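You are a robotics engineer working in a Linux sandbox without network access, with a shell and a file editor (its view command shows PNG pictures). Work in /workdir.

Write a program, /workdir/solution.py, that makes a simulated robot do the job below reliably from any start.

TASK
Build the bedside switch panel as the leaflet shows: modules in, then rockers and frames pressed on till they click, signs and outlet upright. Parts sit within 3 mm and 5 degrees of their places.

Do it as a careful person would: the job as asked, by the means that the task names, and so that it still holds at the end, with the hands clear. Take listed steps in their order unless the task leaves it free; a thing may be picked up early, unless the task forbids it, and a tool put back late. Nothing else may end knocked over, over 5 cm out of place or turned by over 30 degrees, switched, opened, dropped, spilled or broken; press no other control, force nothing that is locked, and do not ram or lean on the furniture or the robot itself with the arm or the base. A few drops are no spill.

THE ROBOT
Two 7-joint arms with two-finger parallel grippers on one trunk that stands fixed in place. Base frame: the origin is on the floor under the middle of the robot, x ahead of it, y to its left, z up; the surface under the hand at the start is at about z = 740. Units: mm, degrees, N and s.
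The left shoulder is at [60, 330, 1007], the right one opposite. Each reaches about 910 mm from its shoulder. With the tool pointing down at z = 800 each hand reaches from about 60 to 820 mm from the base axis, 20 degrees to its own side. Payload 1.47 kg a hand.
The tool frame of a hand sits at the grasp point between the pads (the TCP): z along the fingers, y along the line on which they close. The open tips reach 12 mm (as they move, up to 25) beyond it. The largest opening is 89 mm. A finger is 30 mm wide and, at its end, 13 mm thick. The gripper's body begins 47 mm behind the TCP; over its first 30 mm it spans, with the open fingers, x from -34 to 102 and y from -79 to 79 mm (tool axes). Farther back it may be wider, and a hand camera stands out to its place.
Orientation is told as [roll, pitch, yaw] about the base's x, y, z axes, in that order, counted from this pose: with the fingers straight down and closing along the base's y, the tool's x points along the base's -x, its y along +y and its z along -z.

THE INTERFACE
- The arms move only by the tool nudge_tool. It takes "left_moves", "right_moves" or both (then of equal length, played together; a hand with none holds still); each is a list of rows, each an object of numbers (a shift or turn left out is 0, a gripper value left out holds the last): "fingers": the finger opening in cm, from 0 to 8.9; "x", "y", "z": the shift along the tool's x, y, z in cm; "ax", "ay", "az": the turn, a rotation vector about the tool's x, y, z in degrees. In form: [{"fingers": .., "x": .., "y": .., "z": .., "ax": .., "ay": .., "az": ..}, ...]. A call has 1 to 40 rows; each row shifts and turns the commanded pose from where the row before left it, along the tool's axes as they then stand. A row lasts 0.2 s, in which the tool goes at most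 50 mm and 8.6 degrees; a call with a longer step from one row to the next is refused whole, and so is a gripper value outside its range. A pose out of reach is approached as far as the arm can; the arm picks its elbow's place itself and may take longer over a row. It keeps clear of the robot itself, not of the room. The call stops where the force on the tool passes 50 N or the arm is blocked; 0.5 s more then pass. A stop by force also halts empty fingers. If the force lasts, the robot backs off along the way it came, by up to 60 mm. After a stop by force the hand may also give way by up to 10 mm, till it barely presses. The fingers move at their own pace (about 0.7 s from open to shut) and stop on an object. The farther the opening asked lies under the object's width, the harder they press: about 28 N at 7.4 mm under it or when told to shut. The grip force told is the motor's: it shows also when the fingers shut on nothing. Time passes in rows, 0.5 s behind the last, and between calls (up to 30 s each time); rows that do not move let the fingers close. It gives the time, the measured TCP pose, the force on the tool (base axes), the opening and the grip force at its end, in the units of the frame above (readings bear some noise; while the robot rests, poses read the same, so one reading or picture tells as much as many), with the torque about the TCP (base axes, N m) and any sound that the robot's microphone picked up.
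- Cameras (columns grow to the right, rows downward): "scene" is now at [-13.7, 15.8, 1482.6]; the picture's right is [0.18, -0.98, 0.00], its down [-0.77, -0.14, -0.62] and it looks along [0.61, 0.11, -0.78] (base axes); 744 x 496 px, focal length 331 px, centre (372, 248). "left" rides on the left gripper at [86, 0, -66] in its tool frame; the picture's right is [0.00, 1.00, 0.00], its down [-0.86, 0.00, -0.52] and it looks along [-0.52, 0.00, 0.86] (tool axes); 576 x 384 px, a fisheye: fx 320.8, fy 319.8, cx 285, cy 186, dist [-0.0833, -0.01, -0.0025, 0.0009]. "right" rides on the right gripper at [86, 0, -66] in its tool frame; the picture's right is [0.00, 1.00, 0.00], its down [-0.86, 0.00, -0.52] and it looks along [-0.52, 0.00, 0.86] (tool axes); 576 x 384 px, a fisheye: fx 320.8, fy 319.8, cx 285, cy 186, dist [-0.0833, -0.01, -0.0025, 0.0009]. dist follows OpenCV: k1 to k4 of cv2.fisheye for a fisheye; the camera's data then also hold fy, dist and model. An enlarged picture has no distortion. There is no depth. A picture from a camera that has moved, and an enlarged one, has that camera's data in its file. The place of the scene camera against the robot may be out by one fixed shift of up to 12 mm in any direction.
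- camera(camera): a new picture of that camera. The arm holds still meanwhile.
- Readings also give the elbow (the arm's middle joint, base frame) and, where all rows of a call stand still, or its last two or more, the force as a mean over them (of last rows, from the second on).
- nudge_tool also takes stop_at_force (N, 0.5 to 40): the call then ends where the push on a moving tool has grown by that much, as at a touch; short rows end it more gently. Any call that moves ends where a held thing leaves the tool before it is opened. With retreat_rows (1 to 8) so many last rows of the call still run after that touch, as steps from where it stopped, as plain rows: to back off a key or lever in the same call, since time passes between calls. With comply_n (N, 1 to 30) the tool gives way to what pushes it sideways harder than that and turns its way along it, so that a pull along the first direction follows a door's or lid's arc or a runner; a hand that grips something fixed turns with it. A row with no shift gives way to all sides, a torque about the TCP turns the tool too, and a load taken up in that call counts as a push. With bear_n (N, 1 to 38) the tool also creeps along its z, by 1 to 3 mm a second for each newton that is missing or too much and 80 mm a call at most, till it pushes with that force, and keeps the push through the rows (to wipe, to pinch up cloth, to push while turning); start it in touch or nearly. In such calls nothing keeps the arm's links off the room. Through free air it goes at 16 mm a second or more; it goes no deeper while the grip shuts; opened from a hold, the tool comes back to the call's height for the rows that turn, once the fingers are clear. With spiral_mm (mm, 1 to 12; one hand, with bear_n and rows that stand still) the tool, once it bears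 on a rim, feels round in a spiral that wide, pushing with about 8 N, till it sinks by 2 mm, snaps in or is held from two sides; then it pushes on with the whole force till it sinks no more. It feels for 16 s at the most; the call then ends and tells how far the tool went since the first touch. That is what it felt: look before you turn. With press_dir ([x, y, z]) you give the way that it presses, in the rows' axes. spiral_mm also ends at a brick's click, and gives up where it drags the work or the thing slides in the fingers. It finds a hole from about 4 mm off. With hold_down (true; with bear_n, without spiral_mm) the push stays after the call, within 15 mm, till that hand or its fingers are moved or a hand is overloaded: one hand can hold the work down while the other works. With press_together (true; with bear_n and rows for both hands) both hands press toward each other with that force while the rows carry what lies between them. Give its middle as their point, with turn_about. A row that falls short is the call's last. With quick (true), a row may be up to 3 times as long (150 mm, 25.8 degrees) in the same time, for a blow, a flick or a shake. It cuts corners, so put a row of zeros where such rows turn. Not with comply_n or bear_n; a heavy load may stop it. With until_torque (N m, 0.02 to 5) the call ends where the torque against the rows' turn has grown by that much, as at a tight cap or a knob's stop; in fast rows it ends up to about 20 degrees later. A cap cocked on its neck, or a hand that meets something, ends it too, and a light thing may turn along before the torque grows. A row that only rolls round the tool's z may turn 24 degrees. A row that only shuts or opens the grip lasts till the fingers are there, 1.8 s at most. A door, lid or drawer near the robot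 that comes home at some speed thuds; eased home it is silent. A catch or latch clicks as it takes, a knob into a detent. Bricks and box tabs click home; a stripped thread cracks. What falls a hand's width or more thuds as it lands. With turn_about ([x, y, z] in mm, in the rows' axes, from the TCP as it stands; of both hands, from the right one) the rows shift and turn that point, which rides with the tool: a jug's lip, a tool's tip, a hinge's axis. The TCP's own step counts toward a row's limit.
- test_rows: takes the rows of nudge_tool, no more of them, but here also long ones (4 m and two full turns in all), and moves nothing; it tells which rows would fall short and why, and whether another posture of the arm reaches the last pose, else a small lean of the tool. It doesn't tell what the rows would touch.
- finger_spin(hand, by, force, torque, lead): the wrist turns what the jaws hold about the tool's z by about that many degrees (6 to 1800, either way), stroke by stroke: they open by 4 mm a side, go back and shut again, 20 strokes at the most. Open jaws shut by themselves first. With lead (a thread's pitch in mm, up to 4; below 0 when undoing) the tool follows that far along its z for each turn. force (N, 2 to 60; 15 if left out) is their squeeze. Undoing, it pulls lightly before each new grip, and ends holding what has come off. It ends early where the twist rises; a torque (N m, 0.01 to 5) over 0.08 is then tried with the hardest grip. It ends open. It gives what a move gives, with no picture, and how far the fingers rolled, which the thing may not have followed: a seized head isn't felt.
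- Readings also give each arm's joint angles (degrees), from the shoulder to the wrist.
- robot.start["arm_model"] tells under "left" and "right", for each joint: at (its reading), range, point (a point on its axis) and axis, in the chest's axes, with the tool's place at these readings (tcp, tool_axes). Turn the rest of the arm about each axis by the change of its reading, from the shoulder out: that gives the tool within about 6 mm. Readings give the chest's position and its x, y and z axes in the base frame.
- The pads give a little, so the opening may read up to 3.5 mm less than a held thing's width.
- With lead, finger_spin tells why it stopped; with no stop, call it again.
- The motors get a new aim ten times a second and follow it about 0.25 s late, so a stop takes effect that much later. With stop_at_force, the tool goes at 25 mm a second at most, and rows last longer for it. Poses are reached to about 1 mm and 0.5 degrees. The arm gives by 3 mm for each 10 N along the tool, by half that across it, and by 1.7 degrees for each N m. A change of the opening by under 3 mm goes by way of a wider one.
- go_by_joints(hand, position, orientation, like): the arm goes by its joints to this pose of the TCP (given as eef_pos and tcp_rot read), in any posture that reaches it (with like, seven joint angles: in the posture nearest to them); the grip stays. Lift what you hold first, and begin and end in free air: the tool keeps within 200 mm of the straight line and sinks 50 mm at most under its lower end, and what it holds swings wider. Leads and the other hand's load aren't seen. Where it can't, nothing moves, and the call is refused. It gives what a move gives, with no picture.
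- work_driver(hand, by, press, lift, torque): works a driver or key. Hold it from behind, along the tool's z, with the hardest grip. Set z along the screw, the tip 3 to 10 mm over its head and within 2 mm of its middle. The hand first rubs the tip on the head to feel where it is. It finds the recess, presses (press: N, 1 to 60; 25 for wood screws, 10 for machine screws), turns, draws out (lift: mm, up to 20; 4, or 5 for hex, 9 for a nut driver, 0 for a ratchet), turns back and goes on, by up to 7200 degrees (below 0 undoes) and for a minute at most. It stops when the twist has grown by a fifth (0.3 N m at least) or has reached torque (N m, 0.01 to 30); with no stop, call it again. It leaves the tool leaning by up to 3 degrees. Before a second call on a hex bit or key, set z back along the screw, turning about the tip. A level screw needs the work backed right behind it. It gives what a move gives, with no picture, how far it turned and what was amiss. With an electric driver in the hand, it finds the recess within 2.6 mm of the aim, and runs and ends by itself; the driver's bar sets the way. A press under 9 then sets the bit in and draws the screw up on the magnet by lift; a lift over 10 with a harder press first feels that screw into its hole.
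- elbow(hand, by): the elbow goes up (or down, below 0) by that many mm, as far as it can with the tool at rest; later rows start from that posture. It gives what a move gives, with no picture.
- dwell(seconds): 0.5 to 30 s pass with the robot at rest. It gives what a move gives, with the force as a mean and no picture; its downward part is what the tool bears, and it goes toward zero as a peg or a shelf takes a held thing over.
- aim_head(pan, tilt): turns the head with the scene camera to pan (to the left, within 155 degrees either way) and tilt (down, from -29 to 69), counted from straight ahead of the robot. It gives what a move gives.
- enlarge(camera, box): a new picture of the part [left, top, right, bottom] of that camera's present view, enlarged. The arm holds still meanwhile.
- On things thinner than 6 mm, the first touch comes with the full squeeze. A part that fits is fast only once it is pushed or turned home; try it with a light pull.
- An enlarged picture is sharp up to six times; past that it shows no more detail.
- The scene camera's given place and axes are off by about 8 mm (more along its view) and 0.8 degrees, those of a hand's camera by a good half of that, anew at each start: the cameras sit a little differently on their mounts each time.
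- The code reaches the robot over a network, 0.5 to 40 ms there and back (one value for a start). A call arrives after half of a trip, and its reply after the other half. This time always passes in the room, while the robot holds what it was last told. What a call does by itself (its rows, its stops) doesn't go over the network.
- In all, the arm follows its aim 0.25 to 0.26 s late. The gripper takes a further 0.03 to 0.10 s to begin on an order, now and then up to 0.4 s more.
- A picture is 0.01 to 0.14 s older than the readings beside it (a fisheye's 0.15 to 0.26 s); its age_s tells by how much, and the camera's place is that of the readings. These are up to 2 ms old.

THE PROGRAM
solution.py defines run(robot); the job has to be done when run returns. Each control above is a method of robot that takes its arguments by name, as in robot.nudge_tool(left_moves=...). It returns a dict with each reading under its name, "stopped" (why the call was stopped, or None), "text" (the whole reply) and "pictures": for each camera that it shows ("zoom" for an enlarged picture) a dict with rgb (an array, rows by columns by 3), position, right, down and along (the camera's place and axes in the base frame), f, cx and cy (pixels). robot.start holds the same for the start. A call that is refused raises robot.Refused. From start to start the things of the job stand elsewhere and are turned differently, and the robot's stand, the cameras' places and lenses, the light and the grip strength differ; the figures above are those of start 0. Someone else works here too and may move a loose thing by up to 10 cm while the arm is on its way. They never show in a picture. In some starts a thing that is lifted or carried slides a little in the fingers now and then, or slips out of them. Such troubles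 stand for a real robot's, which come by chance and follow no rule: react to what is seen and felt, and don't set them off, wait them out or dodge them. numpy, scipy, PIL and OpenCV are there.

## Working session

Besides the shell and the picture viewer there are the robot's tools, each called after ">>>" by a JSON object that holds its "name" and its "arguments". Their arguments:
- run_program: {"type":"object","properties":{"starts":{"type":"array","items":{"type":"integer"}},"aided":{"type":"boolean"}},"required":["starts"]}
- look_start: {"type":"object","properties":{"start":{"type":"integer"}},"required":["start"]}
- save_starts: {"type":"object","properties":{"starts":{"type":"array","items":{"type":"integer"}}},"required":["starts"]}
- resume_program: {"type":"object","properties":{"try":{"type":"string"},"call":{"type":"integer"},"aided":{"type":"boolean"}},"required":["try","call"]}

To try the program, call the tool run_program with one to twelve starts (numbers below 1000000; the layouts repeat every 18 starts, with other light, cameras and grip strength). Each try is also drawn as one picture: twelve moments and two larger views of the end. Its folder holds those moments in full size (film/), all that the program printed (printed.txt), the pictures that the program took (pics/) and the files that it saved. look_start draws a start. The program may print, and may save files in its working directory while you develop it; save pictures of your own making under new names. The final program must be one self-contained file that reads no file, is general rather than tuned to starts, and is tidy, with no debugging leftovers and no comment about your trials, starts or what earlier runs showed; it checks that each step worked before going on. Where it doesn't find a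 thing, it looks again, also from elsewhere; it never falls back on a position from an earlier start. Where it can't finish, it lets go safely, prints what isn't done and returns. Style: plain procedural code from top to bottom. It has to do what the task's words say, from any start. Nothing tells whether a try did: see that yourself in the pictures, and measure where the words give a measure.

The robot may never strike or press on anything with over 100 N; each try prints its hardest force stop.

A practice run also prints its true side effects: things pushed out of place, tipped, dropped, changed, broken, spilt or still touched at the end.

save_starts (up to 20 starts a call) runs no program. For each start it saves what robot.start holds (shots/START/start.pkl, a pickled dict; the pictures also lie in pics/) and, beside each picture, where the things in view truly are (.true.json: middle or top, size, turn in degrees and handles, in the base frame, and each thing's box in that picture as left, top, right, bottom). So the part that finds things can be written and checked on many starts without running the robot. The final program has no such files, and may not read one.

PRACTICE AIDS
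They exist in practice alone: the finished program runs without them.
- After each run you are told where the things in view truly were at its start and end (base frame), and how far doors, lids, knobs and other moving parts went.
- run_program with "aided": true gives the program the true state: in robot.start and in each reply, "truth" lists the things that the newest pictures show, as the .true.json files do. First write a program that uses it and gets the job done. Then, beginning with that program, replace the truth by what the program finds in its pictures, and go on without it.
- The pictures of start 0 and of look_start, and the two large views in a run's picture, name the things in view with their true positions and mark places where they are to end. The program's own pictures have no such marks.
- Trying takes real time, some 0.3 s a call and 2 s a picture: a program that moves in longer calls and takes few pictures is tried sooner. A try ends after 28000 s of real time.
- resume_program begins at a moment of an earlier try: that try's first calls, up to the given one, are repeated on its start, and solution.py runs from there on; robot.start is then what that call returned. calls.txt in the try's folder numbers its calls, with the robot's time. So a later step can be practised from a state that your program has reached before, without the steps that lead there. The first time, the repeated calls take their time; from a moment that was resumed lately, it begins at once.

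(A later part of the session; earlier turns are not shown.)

>>> {"name": "run_program", "arguments": {"starts": [3,16,0,14]}}

```text
start 3: the program ran to its end; ended at 10 s after 4 calls; force stops 0; side effects: none; picture: runs/018_start3/film.png
truly, at the start (base frame, mm): wide switch module middle [548.0, 132.0, 767.0], turned -90.0 degrees; wide switch module middle [689.0, -60.0, 757.0], turned 169.0 degrees; wide switch module middle [534.0, 349.0, 767.0], turned 88.0 degrees; wide switch module middle [548.0, 2.0, 767.0], turned -90.0 degrees; narrow switch module middle [612.0, 271.0, 767.0], turned 88.0 degrees; narrow switch module middle [562.0, 55.0, 767.0], turned 173.0 degrees; narrow switch module middle [548.0, 202.0, 767.0], turned -90.0 degrees; outlet module middle [403.0, -285.0, 768.0], turned -77.0 degrees; wide rocker middle [639.0, -52.0, 754.0], turned -9.0 degrees; wide rocker middle [624.0, 315.0, 754.0], turned -88.0 degrees; wide rocker middle [522.0, -64.0, 754.0], turned 179.0 degrees; wide rocker middle [663.0, 151.0, 754.0], turned -11.0 degrees; narrow rocker middle [434.0, 451.0, 754.0], turned 81.0 degrees; narrow rocker middle [651.0, -249.0, 754.0], turned 20.0 degrees; narrow rocker middle [644.0, 27.0, 754.0], turned -173.0 degrees; cover frame middle [425.0, 375.0, 756.0], turned -90.0 degrees
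truly, at the end (base frame, mm): wide switch module middle [548.0, 132.0, 767.0], turned -90.0 degrees; wide switch module middle [689.0, -60.0, 757.0], turned 169.0 degrees; wide switch module middle [534.0, 349.0, 767.0], turned 88.0 degrees; wide switch module middle [548.0, 2.0, 767.0], turned -90.0 degrees; narrow switch module middle [612.0, 271.0, 767.0], turned 88.0 degrees; narrow switch module middle [562.0, 55.0, 767.0], turned 173.0 degrees; narrow switch module middle [548.0, 202.0, 767.0], turned -90.0 degrees; outlet module middle [403.0, -285.0, 768.0], turned -77.0 degrees; wide rocker middle [639.0, -52.0, 754.0], turned -9.0 degrees; wide rocker middle [624.0, 315.0, 754.0], turned -88.0 degrees; wide rocker middle [522.0, -64.0, 754.0], turned 179.0 degrees; wide rocker middle [663.0, 151.0, 754.0], turned -11.0 degrees; narrow rocker middle [434.0, 451.0, 754.0], turned 81.0 degrees; narrow rocker middle [651.0, -249.0, 754.0], turned 20.0 degrees; narrow rocker middle [644.0, 27.0, 754.0], turned -173.0 degrees; cover frame middle [425.0, 375.0, 756.0], turned -90.0 degrees
CRASH b
                             ~^^^^^^^^
  File "/workdir/runs/018_start3/sol_used.py", line 792, in head_view
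    whole = view_of(call(job, "camera", camera="scene")["pictures"]["scene"])
                    ~~~~^^^^^^^^^^^^^^^^^^^^^^^^^^^^^^^
  File "/workdir/dev/wrap.py", line 18, in g
    if after: after(r,*a,**k)
              ~~~~~^^^^^^^^^^
  File "/workdir/dev/wrap.py", line 23, in a_call
    if r['time_s']>1500 or len(st.notes)>70: raise SystemExit
       ~^^^^^^^^^^
KeyError: 'time_s'

real 9 cpu 0;

start 16: the program ran to its end; ended at 9 s after 4 calls; force stops 0; side effects: none; picture: runs/018_start16/film.png
truly, at the start (base frame, mm): wide switch module middle [639.0, 18.0, 757.0], turned -13.0 degrees; wide switch module middle [463.0, -306.0, 767.0], turned -143.0 degrees; wide switch module middle [383.0, 374.0, 767.0], turned -2.0 degrees; wide switch module middle [498.0, -98.0, 767.0], turned -90.0 degrees; narrow switch module middle [580.0, 141.0, 767.0], turned -84.0 degrees; narrow switch module middle [488.0, -20.0, 767.0], turned -31.0 degrees; narrow switch module middle [295.0, -114.0, 757.0], turned 178.0 degrees; outlet module middle [358.0, -387.0, 768.0], turned -106.0 degrees; wide rocker middle [484.0, -230.0, 754.0], turned 76.0 degrees; wide rocker middle [661.0, 266.0, 744.0], turned -115.0 degrees; wide rocker middle [571.0, -242.0, 754.0], turned 6.0 degrees; wide rocker middle [578.0, 60.0, 754.0], turned -90.0 degrees; narrow rocker middle [568.0, -53.0, 754.0], turned 64.0 degrees; narrow rocker middle [484.0, -379.0, 754.0], turned -123.0 degrees; narrow rocker middle [506.0, 104.0, 754.0], turned 167.0 degrees; cover frame middle [345.0, 267.0, 756.0], turned -168.0 degrees
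truly, at the end (base frame, mm): wide switch module middle [639.0, 18.0, 757.0], turned -13.0 degrees; wide switch module middle [463.0, -306.0, 767.0], turned -143.0 degrees; wide switch module middle [383.0, 374.0, 767.0], turned -2.0 degrees; wide switch module middle [498.0, -98.0, 767.0], turned -90.0 degrees; narrow switch module middle [580.0, 141.0, 767.0], turned -84.0 degrees; narrow switch module middle [488.0, -20.0, 767.0], turned -31.0 degrees; narrow switch module middle [295.0, -114.0, 757.0], turned 178.0 degrees; outlet module middle [358.0, -387.0, 768.0], turned -106.0 degrees; wide rocker middle [484.0, -230.0, 754.0], turned 76.0 degrees; wide rocker middle [661.0, 266.0, 744.0], turned -115.0 degrees; wide rocker middle [571.0, -242.0, 754.0], turned 6.0 degrees; wide rocker middle [578.0, 60.0, 754.0], turned -90.0 degrees; narrow rocker middle [568.0, -53.0, 754.0], turned 64.0 degrees; narrow rocker middle [484.0, -379.0, 754.0], turned -123.0 degrees; narrow rocker middle [506.0, 104.0, 754.0], turned 167.0 degrees; cover frame middle [345.0, 267.0, 756.0], turned -168.0 degrees
CRASH 
                             ~^^^^^^^^
  File "/workdir/runs/018_start16/sol_used.py", line 792, in head_view
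    whole = view_of(call(job, "camera", camera="scene")["pictures"]["scene"])
                    ~~~~^^^^^^^^^^^^^^^^^^^^^^^^^^^^^^^
  File "/workdir/dev/wrap.py", line 18, in g
    if after: after(r,*a,**k)
              ~~~~~^^^^^^^^^^
  File "/workdir/dev/wrap.py", line 23, in a_call
    if r['time_s']>1500 or len(st.notes)>70: raise SystemExit
       ~^^^^^^^^^^
KeyError: 'time_s'

real 9 cpu 0;

start 0: the program ran to its end; ended at 9 s after 4 calls; force stops 0; side effects: none; picture: runs/018_start0/film.png
truly, at the start (base frame, mm): wide switch module middle [550.0, 354.0, 767.0], turned 79.0 degrees; wide switch module middle [548.0, -15.0, 767.0], turned -90.0 degrees; wide switch module middle [685.0, 423.0, 763.0], turned 149.0 degrees; wide switch module middle [706.0, 84.0, 755.0], turned -178.0 degrees; narrow switch module middle [706.0, 346.0, 749.0], turned 37.0 degrees; narrow switch module middle [530.0, 120.0, 767.0], turned -90.0 degrees; narrow switch module middle [445.0, 557.0, 752.0], turned 100.0 degrees; outlet module middle [548.0, -93.0, 768.0], turned -90.0 degrees; wide rocker middle [668.0, -156.0, 754.0], turned -98.0 degrees; wide rocker middle [628.0, 280.0, 754.0], turned -90.0 degrees; wide rocker middle [660.0, -102.0, 754.0], turned -109.0 degrees; wide rocker middle [642.0, 216.0, 754.0], turned -135.0 degrees; narrow rocker middle [620.0, 397.0, 754.0], turned 164.0 degrees; narrow rocker middle [618.0, 144.0, 754.0], turned -124.0 degrees; narrow rocker middle [543.0, 72.0, 754.0], turned 127.0 degrees; cover frame middle [425.0, 425.0, 756.0], turned -90.0 degrees
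truly, at the end (base frame, mm): wide switch module middle [550.0, 354.0, 767.0], turned 79.0 degrees; wide switch module middle [548.0, -15.0, 767.0], turned -90.0 degrees; wide switch module middle [685.0, 423.0, 763.0], turned 149.0 degrees; wide switch module middle [706.0, 84.0, 755.0], turned -178.0 degrees; narrow switch module middle [706.0, 346.0, 749.0], turned 37.0 degrees; narrow switch module middle [530.0, 120.0, 767.0], turned -90.0 degrees; narrow switch module middle [445.0, 557.0, 752.0], turned 100.0 degrees; outlet module middle [548.0, -93.0, 768.0], turned -90.0 degrees; wide rocker middle [668.0, -156.0, 754.0], turned -98.0 degrees; wide rocker middle [628.0, 280.0, 754.0], turned -90.0 degrees; wide rocker middle [660.0, -102.0, 754.0], turned -109.0 degrees; wide rocker middle [642.0, 216.0, 754.0], turned -135.0 degrees; narrow rocker middle [620.0, 397.0, 754.0], turned 164.0 degrees; narrow rocker middle [618.0, 144.0, 754.0], turned -124.0 degrees; narrow rocker middle [543.0, 72.0, 754.0], turned 127.0 degrees; cover frame middle [425.0, 425.0, 756.0], turned -90.0 degrees
CRASH b
                             ~^^^^^^^^
  File "/workdir/runs/018_start0/sol_used.py", line 792, in head_view
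    whole = view_of(call(job, "camera", camera="scene")["pictures"]["scene"])
                    ~~~~^^^^^^^^^^^^^^^^^^^^^^^^^^^^^^^
  File "/workdir/dev/wrap.py", line 18, in g
    if after: after(r,*a,**k)
              ~~~~~^^^^^^^^^^
  File "/workdir/dev/wrap.py", line 23, in a_call
    if r['time_s']>1500 or len(st.notes)>70: raise SystemExit
       ~^^^^^^^^^^
KeyError: 'time_s'

real 9 cpu 0;

start 14: the program ran to its end; ended at 9 s after 4 calls; force stops 0; side effects: none; picture: runs/018_start14/film.png
truly, at the start (base frame, mm): wide switch module middle [507.0, 259.0, 767.0], turned -120.0 degrees; wide switch module middle [613.0, -152.0, 755.0], turned -4.0 degrees; wide switch module middle [602.0, 321.0, 757.0], turned 38.0 degrees; wide switch module middle [448.0, -48.0, 767.0], turned -90.0 degrees; narrow switch module middle [408.0, 332.0, 767.0], turned -147.0 degrees; narrow switch module middle [517.0, 92.0, 767.0], turned 160.0 degrees; narrow switch module middle [423.0, 49.0, 767.0], turned 165.0 degrees; outlet module middle [444.0, -152.0, 768.0], turned 160.0 degrees; wide rocker middle [528.0, -168.0, 754.0], turned 16.0 degrees; wide rocker middle [560.0, 194.0, 754.0], turned -64.0 degrees; wide rocker middle [432.0, -339.0, 754.0], turned 42.0 degrees; wide rocker middle [239.0, 175.0, 744.0], turned -174.0 degrees; narrow rocker middle [368.0, 435.0, 752.0], turned 69.0 degrees; narrow rocker middle [420.0, -240.0, 754.0], turned -176.0 degrees; narrow rocker middle [591.0, 59.0, 744.0], turned -179.0 degrees; cover frame middle [325.0, 325.0, 756.0], turned -90.0 degrees
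truly, at the end (base frame, mm): wide switch module middle [507.0, 259.0, 767.0], turned -120.0 degrees; wide switch module middle [613.0, -152.0, 755.0], turned -4.0 degrees; wide switch module middle [602.0, 321.0, 757.0], turned 38.0 degrees; wide switch module middle [448.0, -48.0, 767.0], turned -90.0 degrees; narrow switch module middle [408.0, 332.0, 767.0], turned -147.0 degrees; narrow switch module middle [517.0, 92.0, 767.0], turned 160.0 degrees; narrow switch module middle [423.0, 49.0, 767.0], turned 165.0 degrees; outlet module middle [444.0, -152.0, 768.0], turned 160.0 degrees; wide rocker middle [528.0, -168.0, 754.0], turned 16.0 degrees; wide rocker middle [560.0, 194.0, 754.0], turned -64.0 degrees; wide rocker middle [432.0, -339.0, 754.0], turned 42.0 degrees; wide rocker middle [239.0, 175.0, 744.0], turned -174.0 degrees; narrow rocker middle [368.0, 435.0, 752.0], turned 69.0 degrees; narrow rocker middle [420.0, -240.0, 754.0], turned -176.0 degrees; narrow rocker middle [591.0, 59.0, 744.0], turned -179.0 degrees; cover frame middle [325.0, 325.0, 756.0], turned -90.0 degrees
CRASH 
                             ~^^^^^^^^
  File "/workdir/runs/018_start14/sol_used.py", line 792, in head_view
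    whole = view_of(call(job, "camera", camera="scene")["pictures"]["scene"])
                    ~~~~^^^^^^^^^^^^^^^^^^^^^^^^^^^^^^^
  File "/workdir/dev/wrap.py", line 18, in g
    if after: after(r,*a,**k)
              ~~~~~^^^^^^^^^^
  File "/workdir/dev/wrap.py", line 23, in a_call
    if r['time_s']>1500 or len(st.notes)>70: raise SystemExit
       ~^^^^^^^^^^
KeyError: 'time_s'

real 9 cpu 0;
```

```bash
cd /workdir; sed -i "s/if r\['time_s'\]>1500/if job.readings['time_s']>1500/" dev/wrap.py; grep -n "1500" dev/wrap.py
```

```text
23:        if job.readings['time_s']>1500 or len(st.notes)>70: raise SystemExit
```

>>> {"name": "run_program", "arguments": {"starts": [3,16]}}

```text
start 3: the program ran to its end; ended at 841 s after 648 calls; force stops 0; side effects: none; picture: runs/019_start3/film.png
truly, at the start (base frame, mm): wide switch module middle [548.0, 132.0, 767.0], turned -90.0 degrees; wide switch module middle [689.0, -60.0, 757.0], turned 169.0 degrees; wide switch module middle [534.0, 349.0, 767.0], turned 88.0 degrees; wide switch module middle [548.0, 2.0, 767.0], turned -90.0 degrees; narrow switch module middle [612.0, 271.0, 767.0], turned 88.0 degrees; narrow switch module middle [562.0, 55.0, 767.0], turned 173.0 degrees; narrow switch module middle [548.0, 202.0, 767.0], turned -90.0 degrees; outlet module middle [403.0, -285.0, 768.0], turned -77.0 degrees; wide rocker middle [639.0, -52.0, 754.0], turned -9.0 degrees; wide rocker middle [624.0, 315.0, 754.0], turned -88.0 degrees; wide rocker middle [522.0, -64.0, 754.0], turned 179.0 degrees; wide rocker middle [663.0, 151.0, 754.0], turned -11.0 degrees; narrow rocker middle [434.0, 451.0, 754.0], turned 81.0 degrees; narrow rocker middle [651.0, -249.0,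 754.0], turned 20.0 degrees; narrow rocker middle [644.0, 27.0, 754.0], turned -173.0 degrees; cover frame middle [425.0, 375.0, 756.0], turned -90.0 degrees
truly, at the end (base frame, mm): wide switch module middle [430.0, 208.0, 773.0], turned -89.0 degrees; wide switch module middle [431.0, 119.0, 773.0], turned -89.0 degrees; wide switch module middle [429.0, 238.0, 773.0], turned 91.0 degrees; wide switch module middle [431.0, 149.0, 773.0], turned -89.0 degrees; narrow switch module middle [432.0, 64.0, 773.0], turned 92.0 degrees; narrow switch module middle [433.0, 25.0, 773.0], turned 92.0 degrees; narrow switch module middle [433.0, 45.0, 773.0], turned -89.0 degrees; outlet module middle [435.0, -45.0, 774.0], turned -89.0 degrees; wide rocker middle [429.0, 238.0, 790.0], turned -89.0 degrees; wide rocker middle [430.0, 208.0, 790.0], turned -89.0 degrees; wide rocker middle [431.0, 149.0, 790.0], turned -89.0 degrees; wide rocker middle [431.0, 119.0, 790.0], turned -89.0 degrees; narrow rocker middle [432.0, 64.0, 790.0], turned -89.0 degrees; narrow rocker middle [433.0, 45.0, 790.0], turned -89.0 degrees; narrow rocker middle [433.0, 25.0, 790.0], turned -89.0 degrees; cover frame middle [431.0, 133.0, 784.0], turned -89.0 degrees
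The panel is built.
real 1093 cpu 108; refused left [372.1 175.8 869.5] y-26 u[ 51 -25 -82]; stock

start 16: the program ran to its end; ended at 875 s after 668 calls; force stops 0; side effects: none; picture: runs/019_start16/film.png
truly, at the start (base frame, mm): wide switch module middle [639.0, 18.0, 757.0], turned -13.0 degrees; wide switch module middle [463.0, -306.0, 767.0], turned -143.0 degrees; wide switch module middle [383.0, 374.0, 767.0], turned -2.0 degrees; wide switch module middle [498.0, -98.0, 767.0], turned -90.0 degrees; narrow switch module middle [580.0, 141.0, 767.0], turned -84.0 degrees; narrow switch module middle [488.0, -20.0, 767.0], turned -31.0 degrees; narrow switch module middle [295.0, -114.0, 757.0], turned 178.0 degrees; outlet module middle [358.0, -387.0, 768.0], turned -106.0 degrees; wide rocker middle [484.0, -230.0, 754.0], turned 76.0 degrees; wide rocker middle [661.0, 266.0, 744.0], turned -115.0 degrees; wide rocker middle [571.0, -242.0, 754.0], turned 6.0 degrees; wide rocker middle [578.0, 60.0, 754.0], turned -90.0 degrees; narrow rocker middle [568.0, -53.0, 754.0], turned 64.0 degrees; narrow rocker middle [484.0, -379.0, 754.0], turned -123.0 degrees; narrow rocker middle [506.0, 104.0, 754.0], turned 167.0 degrees; cover frame middle [345.0, 267.0, 756.0], turned -168.0 degrees
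truly, at the end (base frame, mm): wide switch module middle [376.0, 104.0, 773.0], turned -92.0 degrees; wide switch module middle [374.0, 14.0, 773.0], turned -92.0 degrees; wide switch module middle [377.0, 134.0, 773.0], turned -92.0 degrees; wide switch module middle [375.0, 44.0, 773.0], turned -92.0 degrees; narrow switch module middle [372.0, -40.0, 773.0], turned -92.0 degrees; narrow switch module middle [372.0, -60.0, 773.0], turned -92.0 degrees; narrow switch module middle [371.0, -80.0, 773.0], turned -92.0 degrees; outlet module middle [369.0, -148.0, 774.0], turned -92.0 degrees; wide rocker middle [377.0, 134.0, 790.0], turned -92.0 degrees; wide rocker middle [376.0, 104.0, 790.0], turned -92.0 degrees; wide rocker middle [375.0, 44.0, 790.0], turned -92.0 degrees; wide rocker middle [374.0, 14.0, 790.0], turned -92.0 degrees; narrow rocker middle [372.0, -40.0, 790.0], turned -92.0 degrees; narrow rocker middle [372.0, -60.0, 790.0], turned -93.0 degrees; narrow rocker middle [371.0, -80.0, 790.0], turned -92.0 degrees; cover frame middle [374.0, 30.0, 784.0], turned 88.0 degrees
The panel is built.
real 1122 cpu 101; bear6; spiral; bear6; spiral; bear6; spiral; bear6; spiral;
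```

View /workdir/runs/019_start3/film.png

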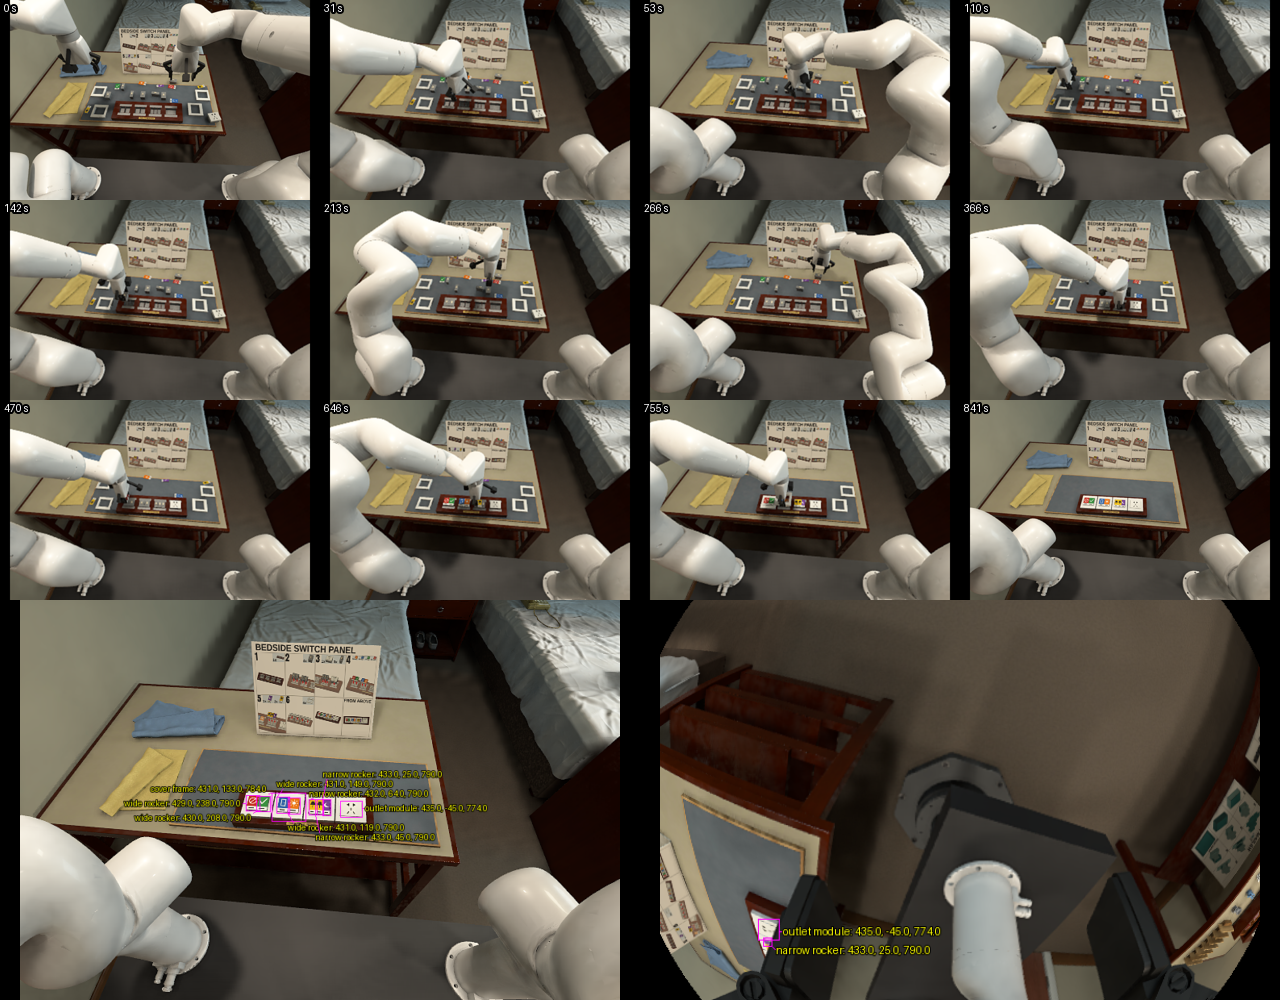

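```bash
cd /workdir; for s in 3 16; do cat runs/019_start$s/notes.txt; done; ls runs/019_start3 runs/019_start3/film; grep -n -A200 "FILL frame" runs/019_start3/log.txt | cut -c1-190 | head -70
```

```text
refused left [372.1 175.8 869.5] y-26 u[ 51 -25 -82]; stock v 9 missing ['wide module']; stock v 10 missing []; take failed wide module; doubt wide module v 12; bear6; spiral; bear6; spiral; bear6; spiral; bear6; spiral; bear6; spiral
bear6; spiral; bear6; spiral; bear6; spiral; bear6; spiral; bear6; spiral; bear6; spiral; bear6; spiral; bear6; spiral; bear6; bear14; press failed frame
runs/019_start3:
__pycache__
calls.txt
film
film.png
log.txt
notes.txt
pics
printed.txt
sol_used.py
solution.py
v

runs/019_start3/film:
00_0s.png
01_31s.png
02_53s.png
03_110s.png
04_142s.png
05_213s.png
06_266s.png
07_366s.png
08_470s.png
09_646s.png
10_755s.png
11_841s.png
347: 695.3 c526 == FILL frame -133.5
348- 695.3 c526  plan frame left w86/89  roll79 tilt-0 -> roll107 tilt0 SEAT 0.2s
349- 701.1 c531   locate v 78 frame 1 reach 14 -> frame [575.5 424.5 749.1] y90 u[  0   1 100] q0.72 a0.99 0.7s
350- 701.1 c531  examine True frame [575.5 424.5 749.1] y90 u[  0   1 100] moved [ 0.4 -0.  -0.8]
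351- 701.1 c531  plan frame left w86/89  roll80 tilt-0 -> roll107 tilt0 SEAT 0.1s
352- 706.3 c534    lower left -0.2 xy [-0.6 -0.9]
353- 709.6 c538    lower left -0.2 xy [-0.4  0.2]
354- 710.6 c539  take True off [-0.3  0.2  0.1] op 85.7
355- 715.9 c544   held v 79 [0.1 0.9 0. ] r[ 0.2  0.3 -0.1] q0.60 in tool [-0.8  0.5 16.6]
356- 715.9 c544   seat [-0.1  0.2 -0.2] r[0. 0. 0.] a0.95 MISS [ 0.3  0.9 44.8] r[ 0.2  0.3 -0.3]
357- 718.6 c546    lower left 0.1 xy [1.6 1.3]
358- 720.4 c549   held v 80 [-0.5  0.4  0.4] r[0.1 0.1 0.1] q0.59 in tool [-0.8  0.4 16.3]
359- 720.4 c549   seat [-0.  -0.2 -0.4] r[ 0.  0. -0.] a0.94 MISS [-0.6  0.7 18.6] r[0.2 0.1 0. ]
360- 724.2 c554   held v 81 [ 0.4 -0.3 -0.1] r[-0.  -0.5 -0.1] q0.56 in tool [-1.2  0.1 16.4]
361- 724.2 c554   seat [ 0.2 -0.  -0.6] r[ 0.  0. -0.] a0.93 MISS [-0.4  0.7 17.7] r[ 0.2 -0.3  0. ]
362- 728.2 c559   held v 82 [-0.2 -0.   0.1] r[-0.4  0.1 -0.1] q0.60 in tool [-1.   0.1 16.3]
363- 728.2 c559   seat [-0.2 -0.  -0.4] r[ 0.  0. -0.] a0.92 MISS [-0.6  0.6 17.5] r[-0.2  0.3 -0. ]
364- 734.9 c563     nudge_tool ['heard: snap', 'stopped in row 14 (left hand): TOUCH'] F [-0.5, -0.9, -1.3] op 85.7
365- 734.9 c563    lower left 1.8 xy [-0.1 -0.8]
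366- 734.9 c563   press True [ 0.9 -0.2 -0.2] r[-0.3 -0.2 -0. ]
367- 738.2 c566 == END frame True real 979 cpu 99
368: 738.2 c566 == FILL frame -44.5
369- 738.2 c566  plan frame left w86/89  roll83 tilt1 -> roll119 tilt0 SEAT 0.1s
370- 741.3 c569   locate v 83 frame 1 reach 14 -> frame [425.5 374.3 749. ] y90 u[  0   1 100] q0.74 a0.99 1.0s
371- 741.3 c569  examine True frame [425.5 374.3 749. ] y90 u[  0   1 100] moved [ 0.3 -1.4 -1.7]
372- 741.3 c569  plan frame left w86/89  roll83 tilt-1 -> roll119 tilt0 SEAT 0.1s
373- 746.7 c572    lower left -0.2 xy [-0.2 -0.4]
374- 750.1 c576    lower left 0.0 xy [ 0.  -0.3]
375- 751.0 c577  take True off [-0.1 -0.2  0.1] op 85.9
376- 756.2 c582   held v 84 [-0.9  0.3 -0.1] r[-0.3  0.2 -0.2] q0.65 in tool [ 0.   0.1 16.6]
377- 756.2 c582   seat [-0.3  0.2 -0.4] r[0.  0.  0.1] a0.97 MISS [-0.5 -0.4 45. ] r[-0.4  0.3 -0.2]
378- 759.7 c584    lower left 0.9 xy [-0.6 -0.9]
379- 761.5 c587   held v 85 [-0.1  0.1 -0.3] r[ 0.3  0.3 -0. ] q0.64 in tool [ 0.1  0.2 16.8]
380- 761.5 c587   seat [ 0.2  0.1 -0.7] r[ 0.  0. -0.] a0.95 MISS [-0.1 -0.  18.3] r[ 0.4  0.1 -0.2]
381- 765.9 c588     nudge_tool ['heard: snap', 'stopped in row 14 (left hand): TOUCH'] F [0.2, -2.4, 0.3] op 85.9
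382- 765.9 c588    lower left 2.4 xy [ 0.  -0.9]
383- 765.9 c588   press True [ 0.7 -0.1 -0.2] r[-0.   0.  -0.3]
384- 768.8 c591 == END frame True real 1014 cpu 102
385: 768.8 c591 == FILL frame 44.5
386- 768.8 c591  plan frame left w86/89  roll52 tilt0 -> roll-51 tilt0 SEAT 0.2s
387- 773.0 c595   locate v 86 frame 1 reach 14 -> frame [ 464.3 -189.7  748.9] y180 u[  0   0 100] q0.74 a0.95 0.7s
388- 773.0 c595  examine True frame [ 464.3 -189.7  748.9] y180 u[  0   0 100] moved [ 1.  -0.2 -1.2]
389- 773.0 c595  plan frame left w86/89  roll52 tilt-0 -> roll-51 tilt0 SEAT 0.1s
390- 777.5 c598    lower left -0.4 xy [-0.1  0. ]
391- 779.4 c600    lower left -0.2 xy [ 1.3 -0.4]
392- 780.4 c601  take True off [ 0.9 -0.5 -0.2] op 86.2
393- 786.0 c606   held v 87 [-1.2  0.3 -0.1] r[ 0.1 -0.3 -0. ] q0.76 in tool [-2.2 -0.4 16. ]
394- 786.0 c606   seat [-0.8  0.1 -0.2] r[ 0.  0. -0.] a0.97 MISS [-0.5  0.2 45.2] r[-0.2 -0.4  0. ]
395- 788.9 c608    lower left 1.2 xy [-0.  -0.2]
396- 790.7 c611   held v 88 [0.1 0.  0.4] r[-0.   0.1  0. ] q0.75 in tool [-2.2 -0.4 15.9]
397- 790.7 c611   seat [ 0.  -0.1 -0.4] r[0. 0. 0.] a0.96 MISS [ 0.3  0.4 18.2] r[-0.2  0.1  0. ]
398- 795.0 c612     nudge_tool ['heard: snap', 'stopped in row 14 (left hand): TOUCH'] F [0.6, 1.7, -0.3] op 86.2
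399- 795.0 c612    lower left 2.1 xy [0.1 0.7]
400- 795.0 c612   press True [-0.7  0.2 -0.3] r[ 0.  -0.1  0. ]
401- 797.8 c615 == END frame True real 1046 cpu 105
402: 797.8 c615 == FILL frame 133.5
403- 797.8 c615  plan frame right w86/89  roll-99 tilt-0 -> roll-126 tilt0 SEAT 0.2s
404- 809.1 c623   locate v 89 frame 1 reach 14 -> frame [ 572.6 -246.8  748.6] y90 u[  0  -2 100] q0.71 a0.99 1.0s
405- 809.1 c623  examine True frame [ 572.6 -246.8  748.6] y90 u[  0  -2 100] moved [-1.1  1.4 -1.3]
406- 809.1 c623  plan frame right w86/89  roll-99 tilt-1 -> roll-126 tilt0 SEAT 0.2s
407- 814.7 c626    lower left 0.2 xy [ 0.3 -0.2]
408- 816.6 c628    lower left 1.2 xy [0.6 0.2]
409- 818.0 c629  take True off [0.7 0.2 1.4] op 86.1
410- 822.3 c634   held v 90 [-0.5  0.8  0.6] r[-0.2 -1.   0.2] q0.72 in tool [-0.5 -0.4 17.3]
411- 822.3 c634   seat [-0.2 -1.  -0.6] r[0. 0. 0.] a0.97 MISS [-0.2  1.3 44.8] r[-0.3 -1.1  0.2]
412- 825.2 c636    lower left 0.4 xy [ 0.8 -0.8]
413- 827.7 c640   held v 91 [-0.2 -0.3 -0.1] r[-0.1  0.1  0.1] q0.70 in tool [-0.6 -0.2 17.4]
414- 827.7 c640   seat [-0.1 -0.1 -0.9] r[ 0.  0. -0.] a0.95 MISS [-0.3 -0.2 18.6] r[0.1 0.  0.3]
415- 832.5 c641     nudge_tool ['heard: snap', 'stopped in row 15 (right hand): TOUCH'] F [1.2, 2.4, -0.3] op 86.1
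416- 832.5 c641    lower left 3.0 xy [0.  0.6]
```

```bash
cd /workdir; cat dev/press.py; python3 dev/press.py runs/019_start3/log.txt runs/019_start16/log.txt | cut -c1-200
```

```text
import sys,re,glob
for f in sys.argv[1:]:
    L=open(f).read().split('\n'); miss=None
    for i,l in enumerate(L):
        if '== FILL' in l: kind=l.split('FILL')[1]
        if ' plan ' in l and 'SEAT' in l: hand=re.search('(left|right)',l).group(1); roll=re.findall(r'roll(-?\d+)',l)[1]
        if 'MISS' in l: miss=l.split('MISS')[1]; j=i
        if '  press ' in l:
            low=[x for x in L[j:i] if 'lower left' in x]; sp=[re.search(r'touch: (\[.*?\])',x).group(1) for x in L[j:i] if 'first touch' in x]
            print(f.split('/')[1][4:],kind.replace(' module','M').replace(' rocker','R'),hand[0],roll,re.sub(' +',' ',miss),'|',re.sub(' +',' ',low[0].split('left')[1]),sp or '','snap'*any('snap' in x for x in L[j:i]),re.sub(' +',' ',l.split('press')[1].split(' r[')[0]))
start3  wideM -148.7 l 103  [ 0.1 -0.2 23.9] r[-0.2 -0.5 -0.2] |  22.2 xy [ 0.7 -0.6] ['[-0.3, -0.3, -20.6]']   True [ 1.1 0.4 -1.2]
start3  wideM -118.3 l 109  [ 0.1 -0.4 23.6] r[ 0. -0.4 0.2] |  21.5 xy [ 0.2 -0.4] ['[-1.7, -2.5, 0.2]']   True [ 3.2 -0.6 -0.9]
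start3  wideM -59.7 l 116  [-0. 0.5 24.4] r[ 0.3 -0.3 0.3] |  2.7 xy [-0.1 -0.6]    True [ 0.1 0.1 -0.2]
start3  wideM -29.3 r 40  [ 0.1 0.2 24.2] r[-0.1 -0.4 0.1] |  22.9 xy [ 0.3 -0.1] ['[-0.8, -1.8, -20.0]']   True [ 0.8 -0.1 -0.3]
start3  outlet 133.5 r 53  [-0.3 1.1 24. ] r[ 0.2 0.1 -0. ] |  2.7 xy [0.2 0. ]    True [0.1 0.4 0.3]
start3  narrowM 44.5 l 128  [ 0. 0.2 24.5] r[ 0. -0.2 0.1] |  1.9 xy [ 0. -1.1]    True [ 1. 0.2 -1. ]
start3  narrowM 24.2 l 125  [ 0.1 0.2 23.9] r[ 0.3 -0.4 0.2] |  0.7 xy [ 0.3 -1.1]    True [ 1.3 0.6 -1.4]
start3  narrowM 64.8 l -49  [ 0.3 0. 24. ] r[ 0.1 -0.2 -0.3] |  22.7 xy [0.3 0.2] ['[3.2, 1.8, -0.1]']   True [-2.4 3.2 -0.7]
start3  redR -148.7 l -75  [ 0.2 -0.4 6.4] r[-0.1 -0.2 0.2] |  2.5 xy [0.4 0.3]  snap  True [-0. 0.5 -0.2]
start3  greenR -118.3 l -70  [-0.4 -0.2 5.7] r[ 0.2 -0.4 -0.1] |  2.0 xy [-0.7 0.1]  snap  True [-0.1 -0.9 -0.1]
start3  blueR -59.7 l 117  [-0.1 -0.3 6.1] r[ 0. 0.5 -0.1] |  1.4 xy [ 0.3 -0.9]  snap  True [ 0.5 0.3 -1. ]
start3  orangeR -29.3 l -59  [-0.4 0.3 6.3] r[ 0.1 0.6 -0.1] |  1.6 xy [-0.1 0.6]  snap  True [-0.8 -0.1 -1.1]
start3  yellowR 44.5 r -134  [-0.2 0.1 6.1] r[-0. 0.2 0. ] |  2.2 xy [0.1 0.6]  snap  True [-0.7 0.1 -0.2]
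start3  yellowR 24.2 l -54  [0.2 0.2 7.2] r[ 0.1 0. -0.3] |  2.7 xy [0.4 0.5]  snap  True [ 0. 0.2 -0.2]
start3  purpleR 64.8 l 131  [-0.1 0.3 7.5] r[ 0.6 -1.3 -0.5] |  10.6 xy [-0. -0.2] ['[-1.0, 0.3, -7.8]'] snap  True [-0.1 0.1 -0.4]
start3  frame -133.5 l 107  [-0.6 0.6 17.5] r[-0.2 0.3 -0. ] |  1.8 xy [-0.1 -0.8]  snap  True [ 0.9 -0.2 -0.2]
start3  frame -44.5 l 119  [-0.1 -0. 18.3] r[ 0.4 0.1 -0.2] |  2.4 xy [ 0. -0.9]  snap  True [ 0.7 -0.1 -0.2]
start3  frame 44.5 l -51  [ 0.3 0.4 18.2] r[-0.2 0.1 0. ] |  2.1 xy [0.1 0.7]  snap  True [-0.7 0.2 -0.3]
start3  frame 133.5 r -126  [-0.3 -0.2 18.6] r[0.1 0. 0.3] |  3.0 xy [0. 0.6]  snap  True [-0.7 -0.1 0. ]
start16  wideM -148.7 l -59  [-0. 0.5 24. ] r[-0.1 0.2 0.1] |  23.3 xy [ 0.7 -0.4] ['[-1.6, 1.1, -21.0]']   True [-0.5 -0.5 -0.4]
start16  wideM -118.3 l -54  [ 0.7 0.1 23.7] r[ 0.2 -0.6 0.6] |  22.9 xy [ 0.2 -0.2] ['[-1.0, 0.7, -20.9]']   True [-0.4 0.2 -0.8]
start16  wideM -59.7 l -48  [ 0.2 -0.1 24.4] r[-0.2 -0.3 0.3] |  22.4 xy [ 0.5 -0.2] ['[-0.5, 0.5, -20.6]']   True [-0.3 0.6 -0.7]
start16  wideM -29.3 r 43  [-0.1 -0.1 23.9] r[ 0.1 -0.1 0.2] |  2.2 xy [0.6 0. ]    True [ 0.2 0.3 -0.4]
start16  outlet 133.5 r 60  [ 0.5 0.5 23.2] r[ 0.3 -0.2 0.6] |  22.7 xy [-0.3 0.3] ['[-2.3, -2.9, 0.3]']   True [ 3. -2.2 1.1]
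start16  narrowM 44.5 r 50  [-0.4 -0.3 24.3] r[ 0.3 -0.1 0.2] |  20.8 xy [ 0. -0.5] ['[-7.1, -3.0, -0.1]']   True [ 3.6 -6.7 -1.2]
start16  narrowM 24.2 l 138  [ 0.5 0. 23.6] r[ 0.5 -0.6 0.3] |  1.0 xy [-0.5 -1.3]    True [ 1.9 0.1 -1.5]
start16  narrowM 64.8 l -38  [ 0.4 0. 23.9] r[-0.2 -0.3 0.4] |  22.7 xy [ 0.1 -0. ] ['[-0.2, 1.6, -20.4]']   True [ 0.4 -0.4 -0.7]
start16  redR -148.7 l 120  [-0. 0.7 6.3] r[-0. 0.3 -0. ] |  2.6 xy [-0.2 -0.4]  snap  True [-0.1 -0. -0.3]
start16  greenR -118.3 l -55  [-0.3 -0.2 6.4] r[0.1 0. 0.2] |  2.7 xy [0.4 0.4]  snap  True [-0.7 0.4 -0.4]
start16  blueR -59.7 r -141  [-0.5 -0.2 5.9] r[0.3 0.2 0.2] |  3.8 xy [-0. -1.1]  snap  True [1. 0.3 1.2]
start16  orangeR -29.3 r -139  [-0.5 0. 6. ] r[ 0. 1. -0.3] |  1.1 xy [0.4 0.2]  snap  True [-0.5 0.5 -1.1]
start16  yellowR 44.5 r -132  [ 0. -0.1 7.1] r[ 0.3 -1.3 -0.5] |  2.6 xy [-0.3 0.7]  snap  True [-0.2 -0.4 -0.3]
start16  yellowR 24.2 l -43  [0.2 0.4 6.1] r[ 0. -0.9 0. ] |  1.6 xy [0.3 0.3]  snap  True [-0.3 0.3 -1.1]
start16  purpleR 64.8 r 51  [0.1 0.3 6.3] r[ 0.1 -0. -0.3] |  9.0 xy [0.9 0.6] ['[-1.5, -2.7, -7.3]'] snap  True [ 2.2 -0.6 -1.6]
start16  frame -133.5 l 122  [-0.5 -0. 18.9] r[-0.3 -0.1 0.2] |  16.9 xy [-0.4 -0.4] ['[0.1, -0.5, -0.7]'] snap  True [ 1.3 0.2 -0.6]
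start16  frame -44.5 l -48  [-0.1 -0.2 17.9] r[-0. -0.1 0.2] |  1.7 xy [0. 0.9]  snap  True [-1. 0. -0.7]
start16  frame 44.5 l -40  [ 0.2 -0.2 18.1] r[ 0.5 -0.4 -0.3] |  2.6 xy [-0.3 0.6]  snap  True [-0.3 -0. 0.1]
start16  frame 133.5 r 58  [ 0.7 0. 18.4] r[-0.2 -0.1 -0.1] |  3.4 xy [ 0.1 -0.4]    False [0.2 1.1 0.5]
start16  frame 133.5 r 58  [-0.3 -0.4 18.4] r[-0.1 0.2 -0.2] |  3.0 xy [-0.2 -0.5]  snap  True [ 0.6 -0.1 0.2]
```

```bash
cd /workdir; grep -n -B22 -A22 "press failed" runs/019_start16/log.txt | cut -c1-170; sed -n 1,45p runs/019_start3/log.txt | cut -c1-220
```

```text
405- 806.6 c612 == FILL frame 133.5
406- 806.6 c612  plan frame right w86/89  roll2 tilt1 -> roll58 tilt0 SEAT 0.2s
407- 819.1 c621   locate v 89 frame 1 reach 14 -> frame [ 583.8 -357.2  747.7] y-0 u[  1   0 100] q0.75 a0.99 1.0s
408- 819.1 c621  examine True frame [ 583.8 -357.2  747.7] y-0 u[  1   0 100] moved [ 0.   0.3 -3.4]
409- 819.1 c621  plan frame right w86/89  roll2 tilt-0 -> roll58 tilt0 SEAT 0.2s
410- 824.7 c624    lower left 0.2 xy [-0.4  1.1]
411- 826.6 c626    lower left 0.2 xy [-0.1  1. ]
412- 828.1 c627  take True off [0.4 1.3 1.4] op 86.1
413- 833.7 c632   held v 90 [0.4 0.6 0.1] r[-0.1 -0.   0. ] q0.68 in tool [-0.4  0.8 17.1]
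414- 833.7 c632   seat [ 0.6  1.5 -1.5] r[ 0.   0.  -0.1] a0.99 MISS [-0.3 -0.8 45.2] r[-0.2 -0.2  0. ]
415- 836.5 c634    lower left -0.7 xy [ 0.2 -0.8]
416- 839.8 c639   held v 91 [ 0.1 -0.2  0.2] r[-0.1  0.1 -0.1] q0.65 in tool [-0.5  0.6 17. ]
417- 839.8 c639   seat [-0.   0.  -1.8] r[0.  0.  0.1] a0.99 MISS [ 0.8  0.  18.4] r[-0.2 -0.1 -0.1]
418- 843.8 c644   held v 92 [-0.  0.  0.] r[0. 0. 0.] q0.63 in tool [-0.5  0.7 16.9]
419- 843.8 c644   seat [ 0.   0.  -1.7] r[0. 0. 0.] a0.99 MISS [ 0.7  0.  18.4] r[-0.2 -0.1 -0.1]
420- 848.0 c649   held v 93 [0. 0. 0.] r[ 0. -0.  0.] q0.63 in tool [-0.5  0.7 16.9]
421- 848.0 c649   seat [ 0.   0.  -1.7] r[0. 0. 0.] a0.99 MISS [ 0.7  0.  18.4] r[-0.2 -0.1 -0.1]
422- 852.3 c650     nudge_tool ['stopped in row 14 (right hand): TOUCH'] F [0.1, 0.2, 0.6] op 86.1
423- 852.3 c650    lower left 3.4 xy [ 0.1 -0.4]
424- 853.5 c651 NOTE bear6
425- 854.6 c652 NOTE bear14
426- 854.6 c652   press False [0.2 1.1 0.5] r[ 0.1 -0.2 -0.1]
427: 854.6 c652 NOTE press failed frame
428- 858.3 c656   held v 94 [ 0.1 -0.2 -0.3] r[-0.1 -0.1 -0.1] q0.66 in tool [-0.5  0.4 17. ]
429- 858.3 c656   seat [ 0.  -0.  -1.6] r[ 0.   0.  -0.1] a0.97 MISS [ 0.7 -0.2 20.2] r[-0.  -0.4 -0.1]
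430- 863.2 c661   held v 95 [-0.1  0.5 -0.2] r[ 0.1  0.  -0. ] q0.64 in tool [-0.4  0.9 17.3]
431- 863.2 c661   seat [-0.1  0.3 -1.9] r[0.  0.  0.1] a0.98 MISS [-0.3 -0.4 18.4] r[-0.1  0.2 -0.2]
432- 867.6 c662     nudge_tool ['heard: snap', 'stopped in row 14 (right hand): TOUCH'] F [-0.2, 0.2, 0.6] op 86.1
433- 867.6 c662    lower left 3.0 xy [-0.2 -0.5]
434- 867.6 c662   press True [ 0.6 -0.1  0.2] r[-0.1 -0.2 -0.2]
435- 870.9 c665 == END frame True real 1119 cpu 101
   9.3 c13 head view 1
  20.4 c19 NOTE refused left [372.1 175.8 869.5] y-26 u[ 51 -25 -82]
  65.2 c53   locate v 9 frame 1 reach 20 -> frame [575.2 425.  750.3] y90 u[  0   0 100] q0.57 a0.96 0.4s
  65.2 c53   locate v 9 frame 1 reach 20 -> frame [424.9 375.  750.3] y90 u[  0  -1 100] q0.61 a0.95 0.4s
  65.2 c53   locate v 9 frame 1 reach 20 -> frame [ 463.2 -189.5  750.1] y-0 u[  0   0 100] q0.65 a0.98 0.5s
  65.2 c53   locate v 9 frame 1 reach 20 -> frame [ 574.3 -246.8  750.2] y90 u[  0   0 100] q0.62 a0.96 0.5s
  65.2 c53   locate v 9 outlet 1 reach 20 -> outlet [ 402.6 -284.   750.1] y-77 u[  0   0 100] q0.75 a0.96 0.6s
  65.2 c53   locate v 9 red rocker 1 reach 20 -> red rocker [639.  -51.8 750.5] y-9 u[  2  -1 100] q0.71 a0.94 0.5s
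  65.2 c53   locate v 9 orange rocker 1 reach 20 -> orange rocker [663.  151.1 750.5] y-11 u[  0   2 100] q0.65 a0.98 0.5s
  65.2 c53   locate v 9 yellow rocker 1 reach 20 -> yellow rocker [434.4 450.9 750.1] y82 u[  0   0 100] q0.65 a0.99 0.4s
  65.2 c53   locate v 9 yellow rocker 1 reach 20 -> yellow rocker [ 650.9 -248.9  750.2] y20 u[  0  -1 100] q0.62 a0.88 0.4s
  65.2 c53   locate v 9 green rocker 1 reach 20 -> green rocker [624.6 315.1 750.1] y-87 u[  0   0 100] q0.69 a0.93 0.4s
  65.2 c53   locate v 9 blue rocker 1 reach 20 -> blue rocker [521.6 -63.9 750.4] y178 u[ -1   1 100] q0.72 a0.97 0.5s
  65.2 c53   locate v 9 purple rocker 1 reach 20 -> purple rocker [644.5  26.8 750.6] y-173 u[ -1   2 100] q0.68 a0.92 0.5s
  65.2 c53   locate v 9 wide module 2 reach 20 -> wide module [548.2 132.2 750. ] y90 u[  0   0 100] q0.62 a0.88 0.5s
  65.2 c53   locate v 9 wide module 2 reach 20 -> wide module [689.5 -59.4 740.5] y-10 u[ -2  -1 100] q0.32 a0.88 0.7s
  65.2 c53   locate v 9 wide module 2 reach 20 -> wide module [534.4 349.4 750.2] y89 u[  0  -2 100] q0.49 a0.86 0.5s
  65.2 c53   locate v 9 wide module 2 reach 20 -> wide module [689.5 -59.4 740.5] y-10 u[ -2  -1 100] q0.32 a0.88 0.8s
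  65.2 c53   locate v 9 wide module 2 reach 20 -> wide module [547.8   2.6 750.3] y90 u[  0  -2 100] q0.75 a0.97 0.6s
  65.2 c53   locate v 9 wide module 2 reach 20 -> narrow module [562.4  55.2 750.1] y-6 u[ -2   0 100] q0.65 a0.92 0.7s
  65.2 c53   locate v 9 wide module 2 reach 20 -> narrow module [612.5 271.3 750.2] y88 u[ -1  -1 100] q0.52 a0.89 0.6s
  65.2 c53   locate v 9 wide module 2 reach 20 -> narrow module [548.2 202.2 750.1] y90 u[  0  -1 100] q0.57 a0.89 0.7s
  65.2 c53   locate v 9 wide module 2 reach 20 -> narrow module [436.3 447.9 750.1] y79 u[  0   0 100] q-0.27 a0.42 1.0s
  65.2 c53   locate v 9 wide module 2 reach 20 -> narrow module [727.3 -65.5 748.2] y167 u[-94  16  30] q0.10 a0.55 1.0s
  65.2 c53   locate v 9 wide module 2 reach 20 -> narrow module [358.1 273.1 781.4] y0 u[-40   0  92] q0.13 a0.58 1.3s
  65.2 c53 stock 18 missing ['wide module'] 15s
  65.2 c53 NOTE stock v 9 missing ['wide module']
  92.1 c58   locate v 10 wide module 2 reach 20 -> wide module [694.  -63.2 743.3] y169 u[-23   3  97] q0.62 a0.70 1.3s
  92.1 c58 stock 19 missing [] 2s
  92.1 c58 NOTE stock v 10 missing []
  92.1 c58 bearings True [430.   90.3 778. ] y-90 u[  0   0 100] mat [ -0.2  82.3 -28. ] r[-0.  0.  0.] {'left': '[ 0.6 -2.6 -0.7] r[ 0.1 -0.1 -0.1]', 'right': '[-3.6 -3.3  9.5] r[-0.  -0.   0.1]', 'scene': '[ 0.9  8.1 -
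  92.1 c58 == FILL wide module -148.7
  92.1 c58  plan wide module left w49/61  roll86 tilt1 -> roll104 tilt0 SEAT 0.2s
 106.2 c66   locate v 11 frame 1 reach 10 -> frame [575.2 424.6 749.9] y90 u[  2   1 100] q0.82 a0.97 0.9s
 106.2 c66   locate v 11 green rocker 1 reach 10 -> green rocker [623.8 315.2 750.6] y-88 u[  1   2 100] q0.66 a1.00 0.5s
 106.2 c66   locate v 11 wide module 2 reach 14 -> wide module [534.2 348.7 749.5] y88 u[  0  -1 100] q0.80 a0.98 1.3s
 106.2 c66  examine True wide module [534.2 348.7 749.5] y88 u[  0  -1 100] moved [-0.2 -0.7 -0.7]
 106.2 c66  plan wide module left w49/61  roll86 tilt0 -> roll104 tilt0 SEAT 0.2s
 112.3 c69    lower left 0.7 xy [-0.1  0.5]
 116.0 c72  take False off [ 0.1 -0.1 38.4] op 61.0
 116.0 c72 NOTE take failed wide module
 116.0 c72  plan wide module left w49/61  roll86 tilt0 -> roll104 tilt0 SEAT 0.2s
 120.0 c77   locate v 12 wide module 2 reach 14 -> wide module [546.  350.9 765.7] y81 u[ 10 -99  -4] q0.18 a0.42 1.2s
 120.0 c77   locate v 12 wide module 2 reach 14 -> narrow module [549.1 375.6 763. ] y107 u[  -1 -100   -9] q0.13 a0.25 1.5s
 120.0 c77   locate v 12 wide module 1 reach 80 -> wide module [548.2 297.4 749.4] y91 u[  0 -13  99] q0.35 a0.62 2.5s
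```

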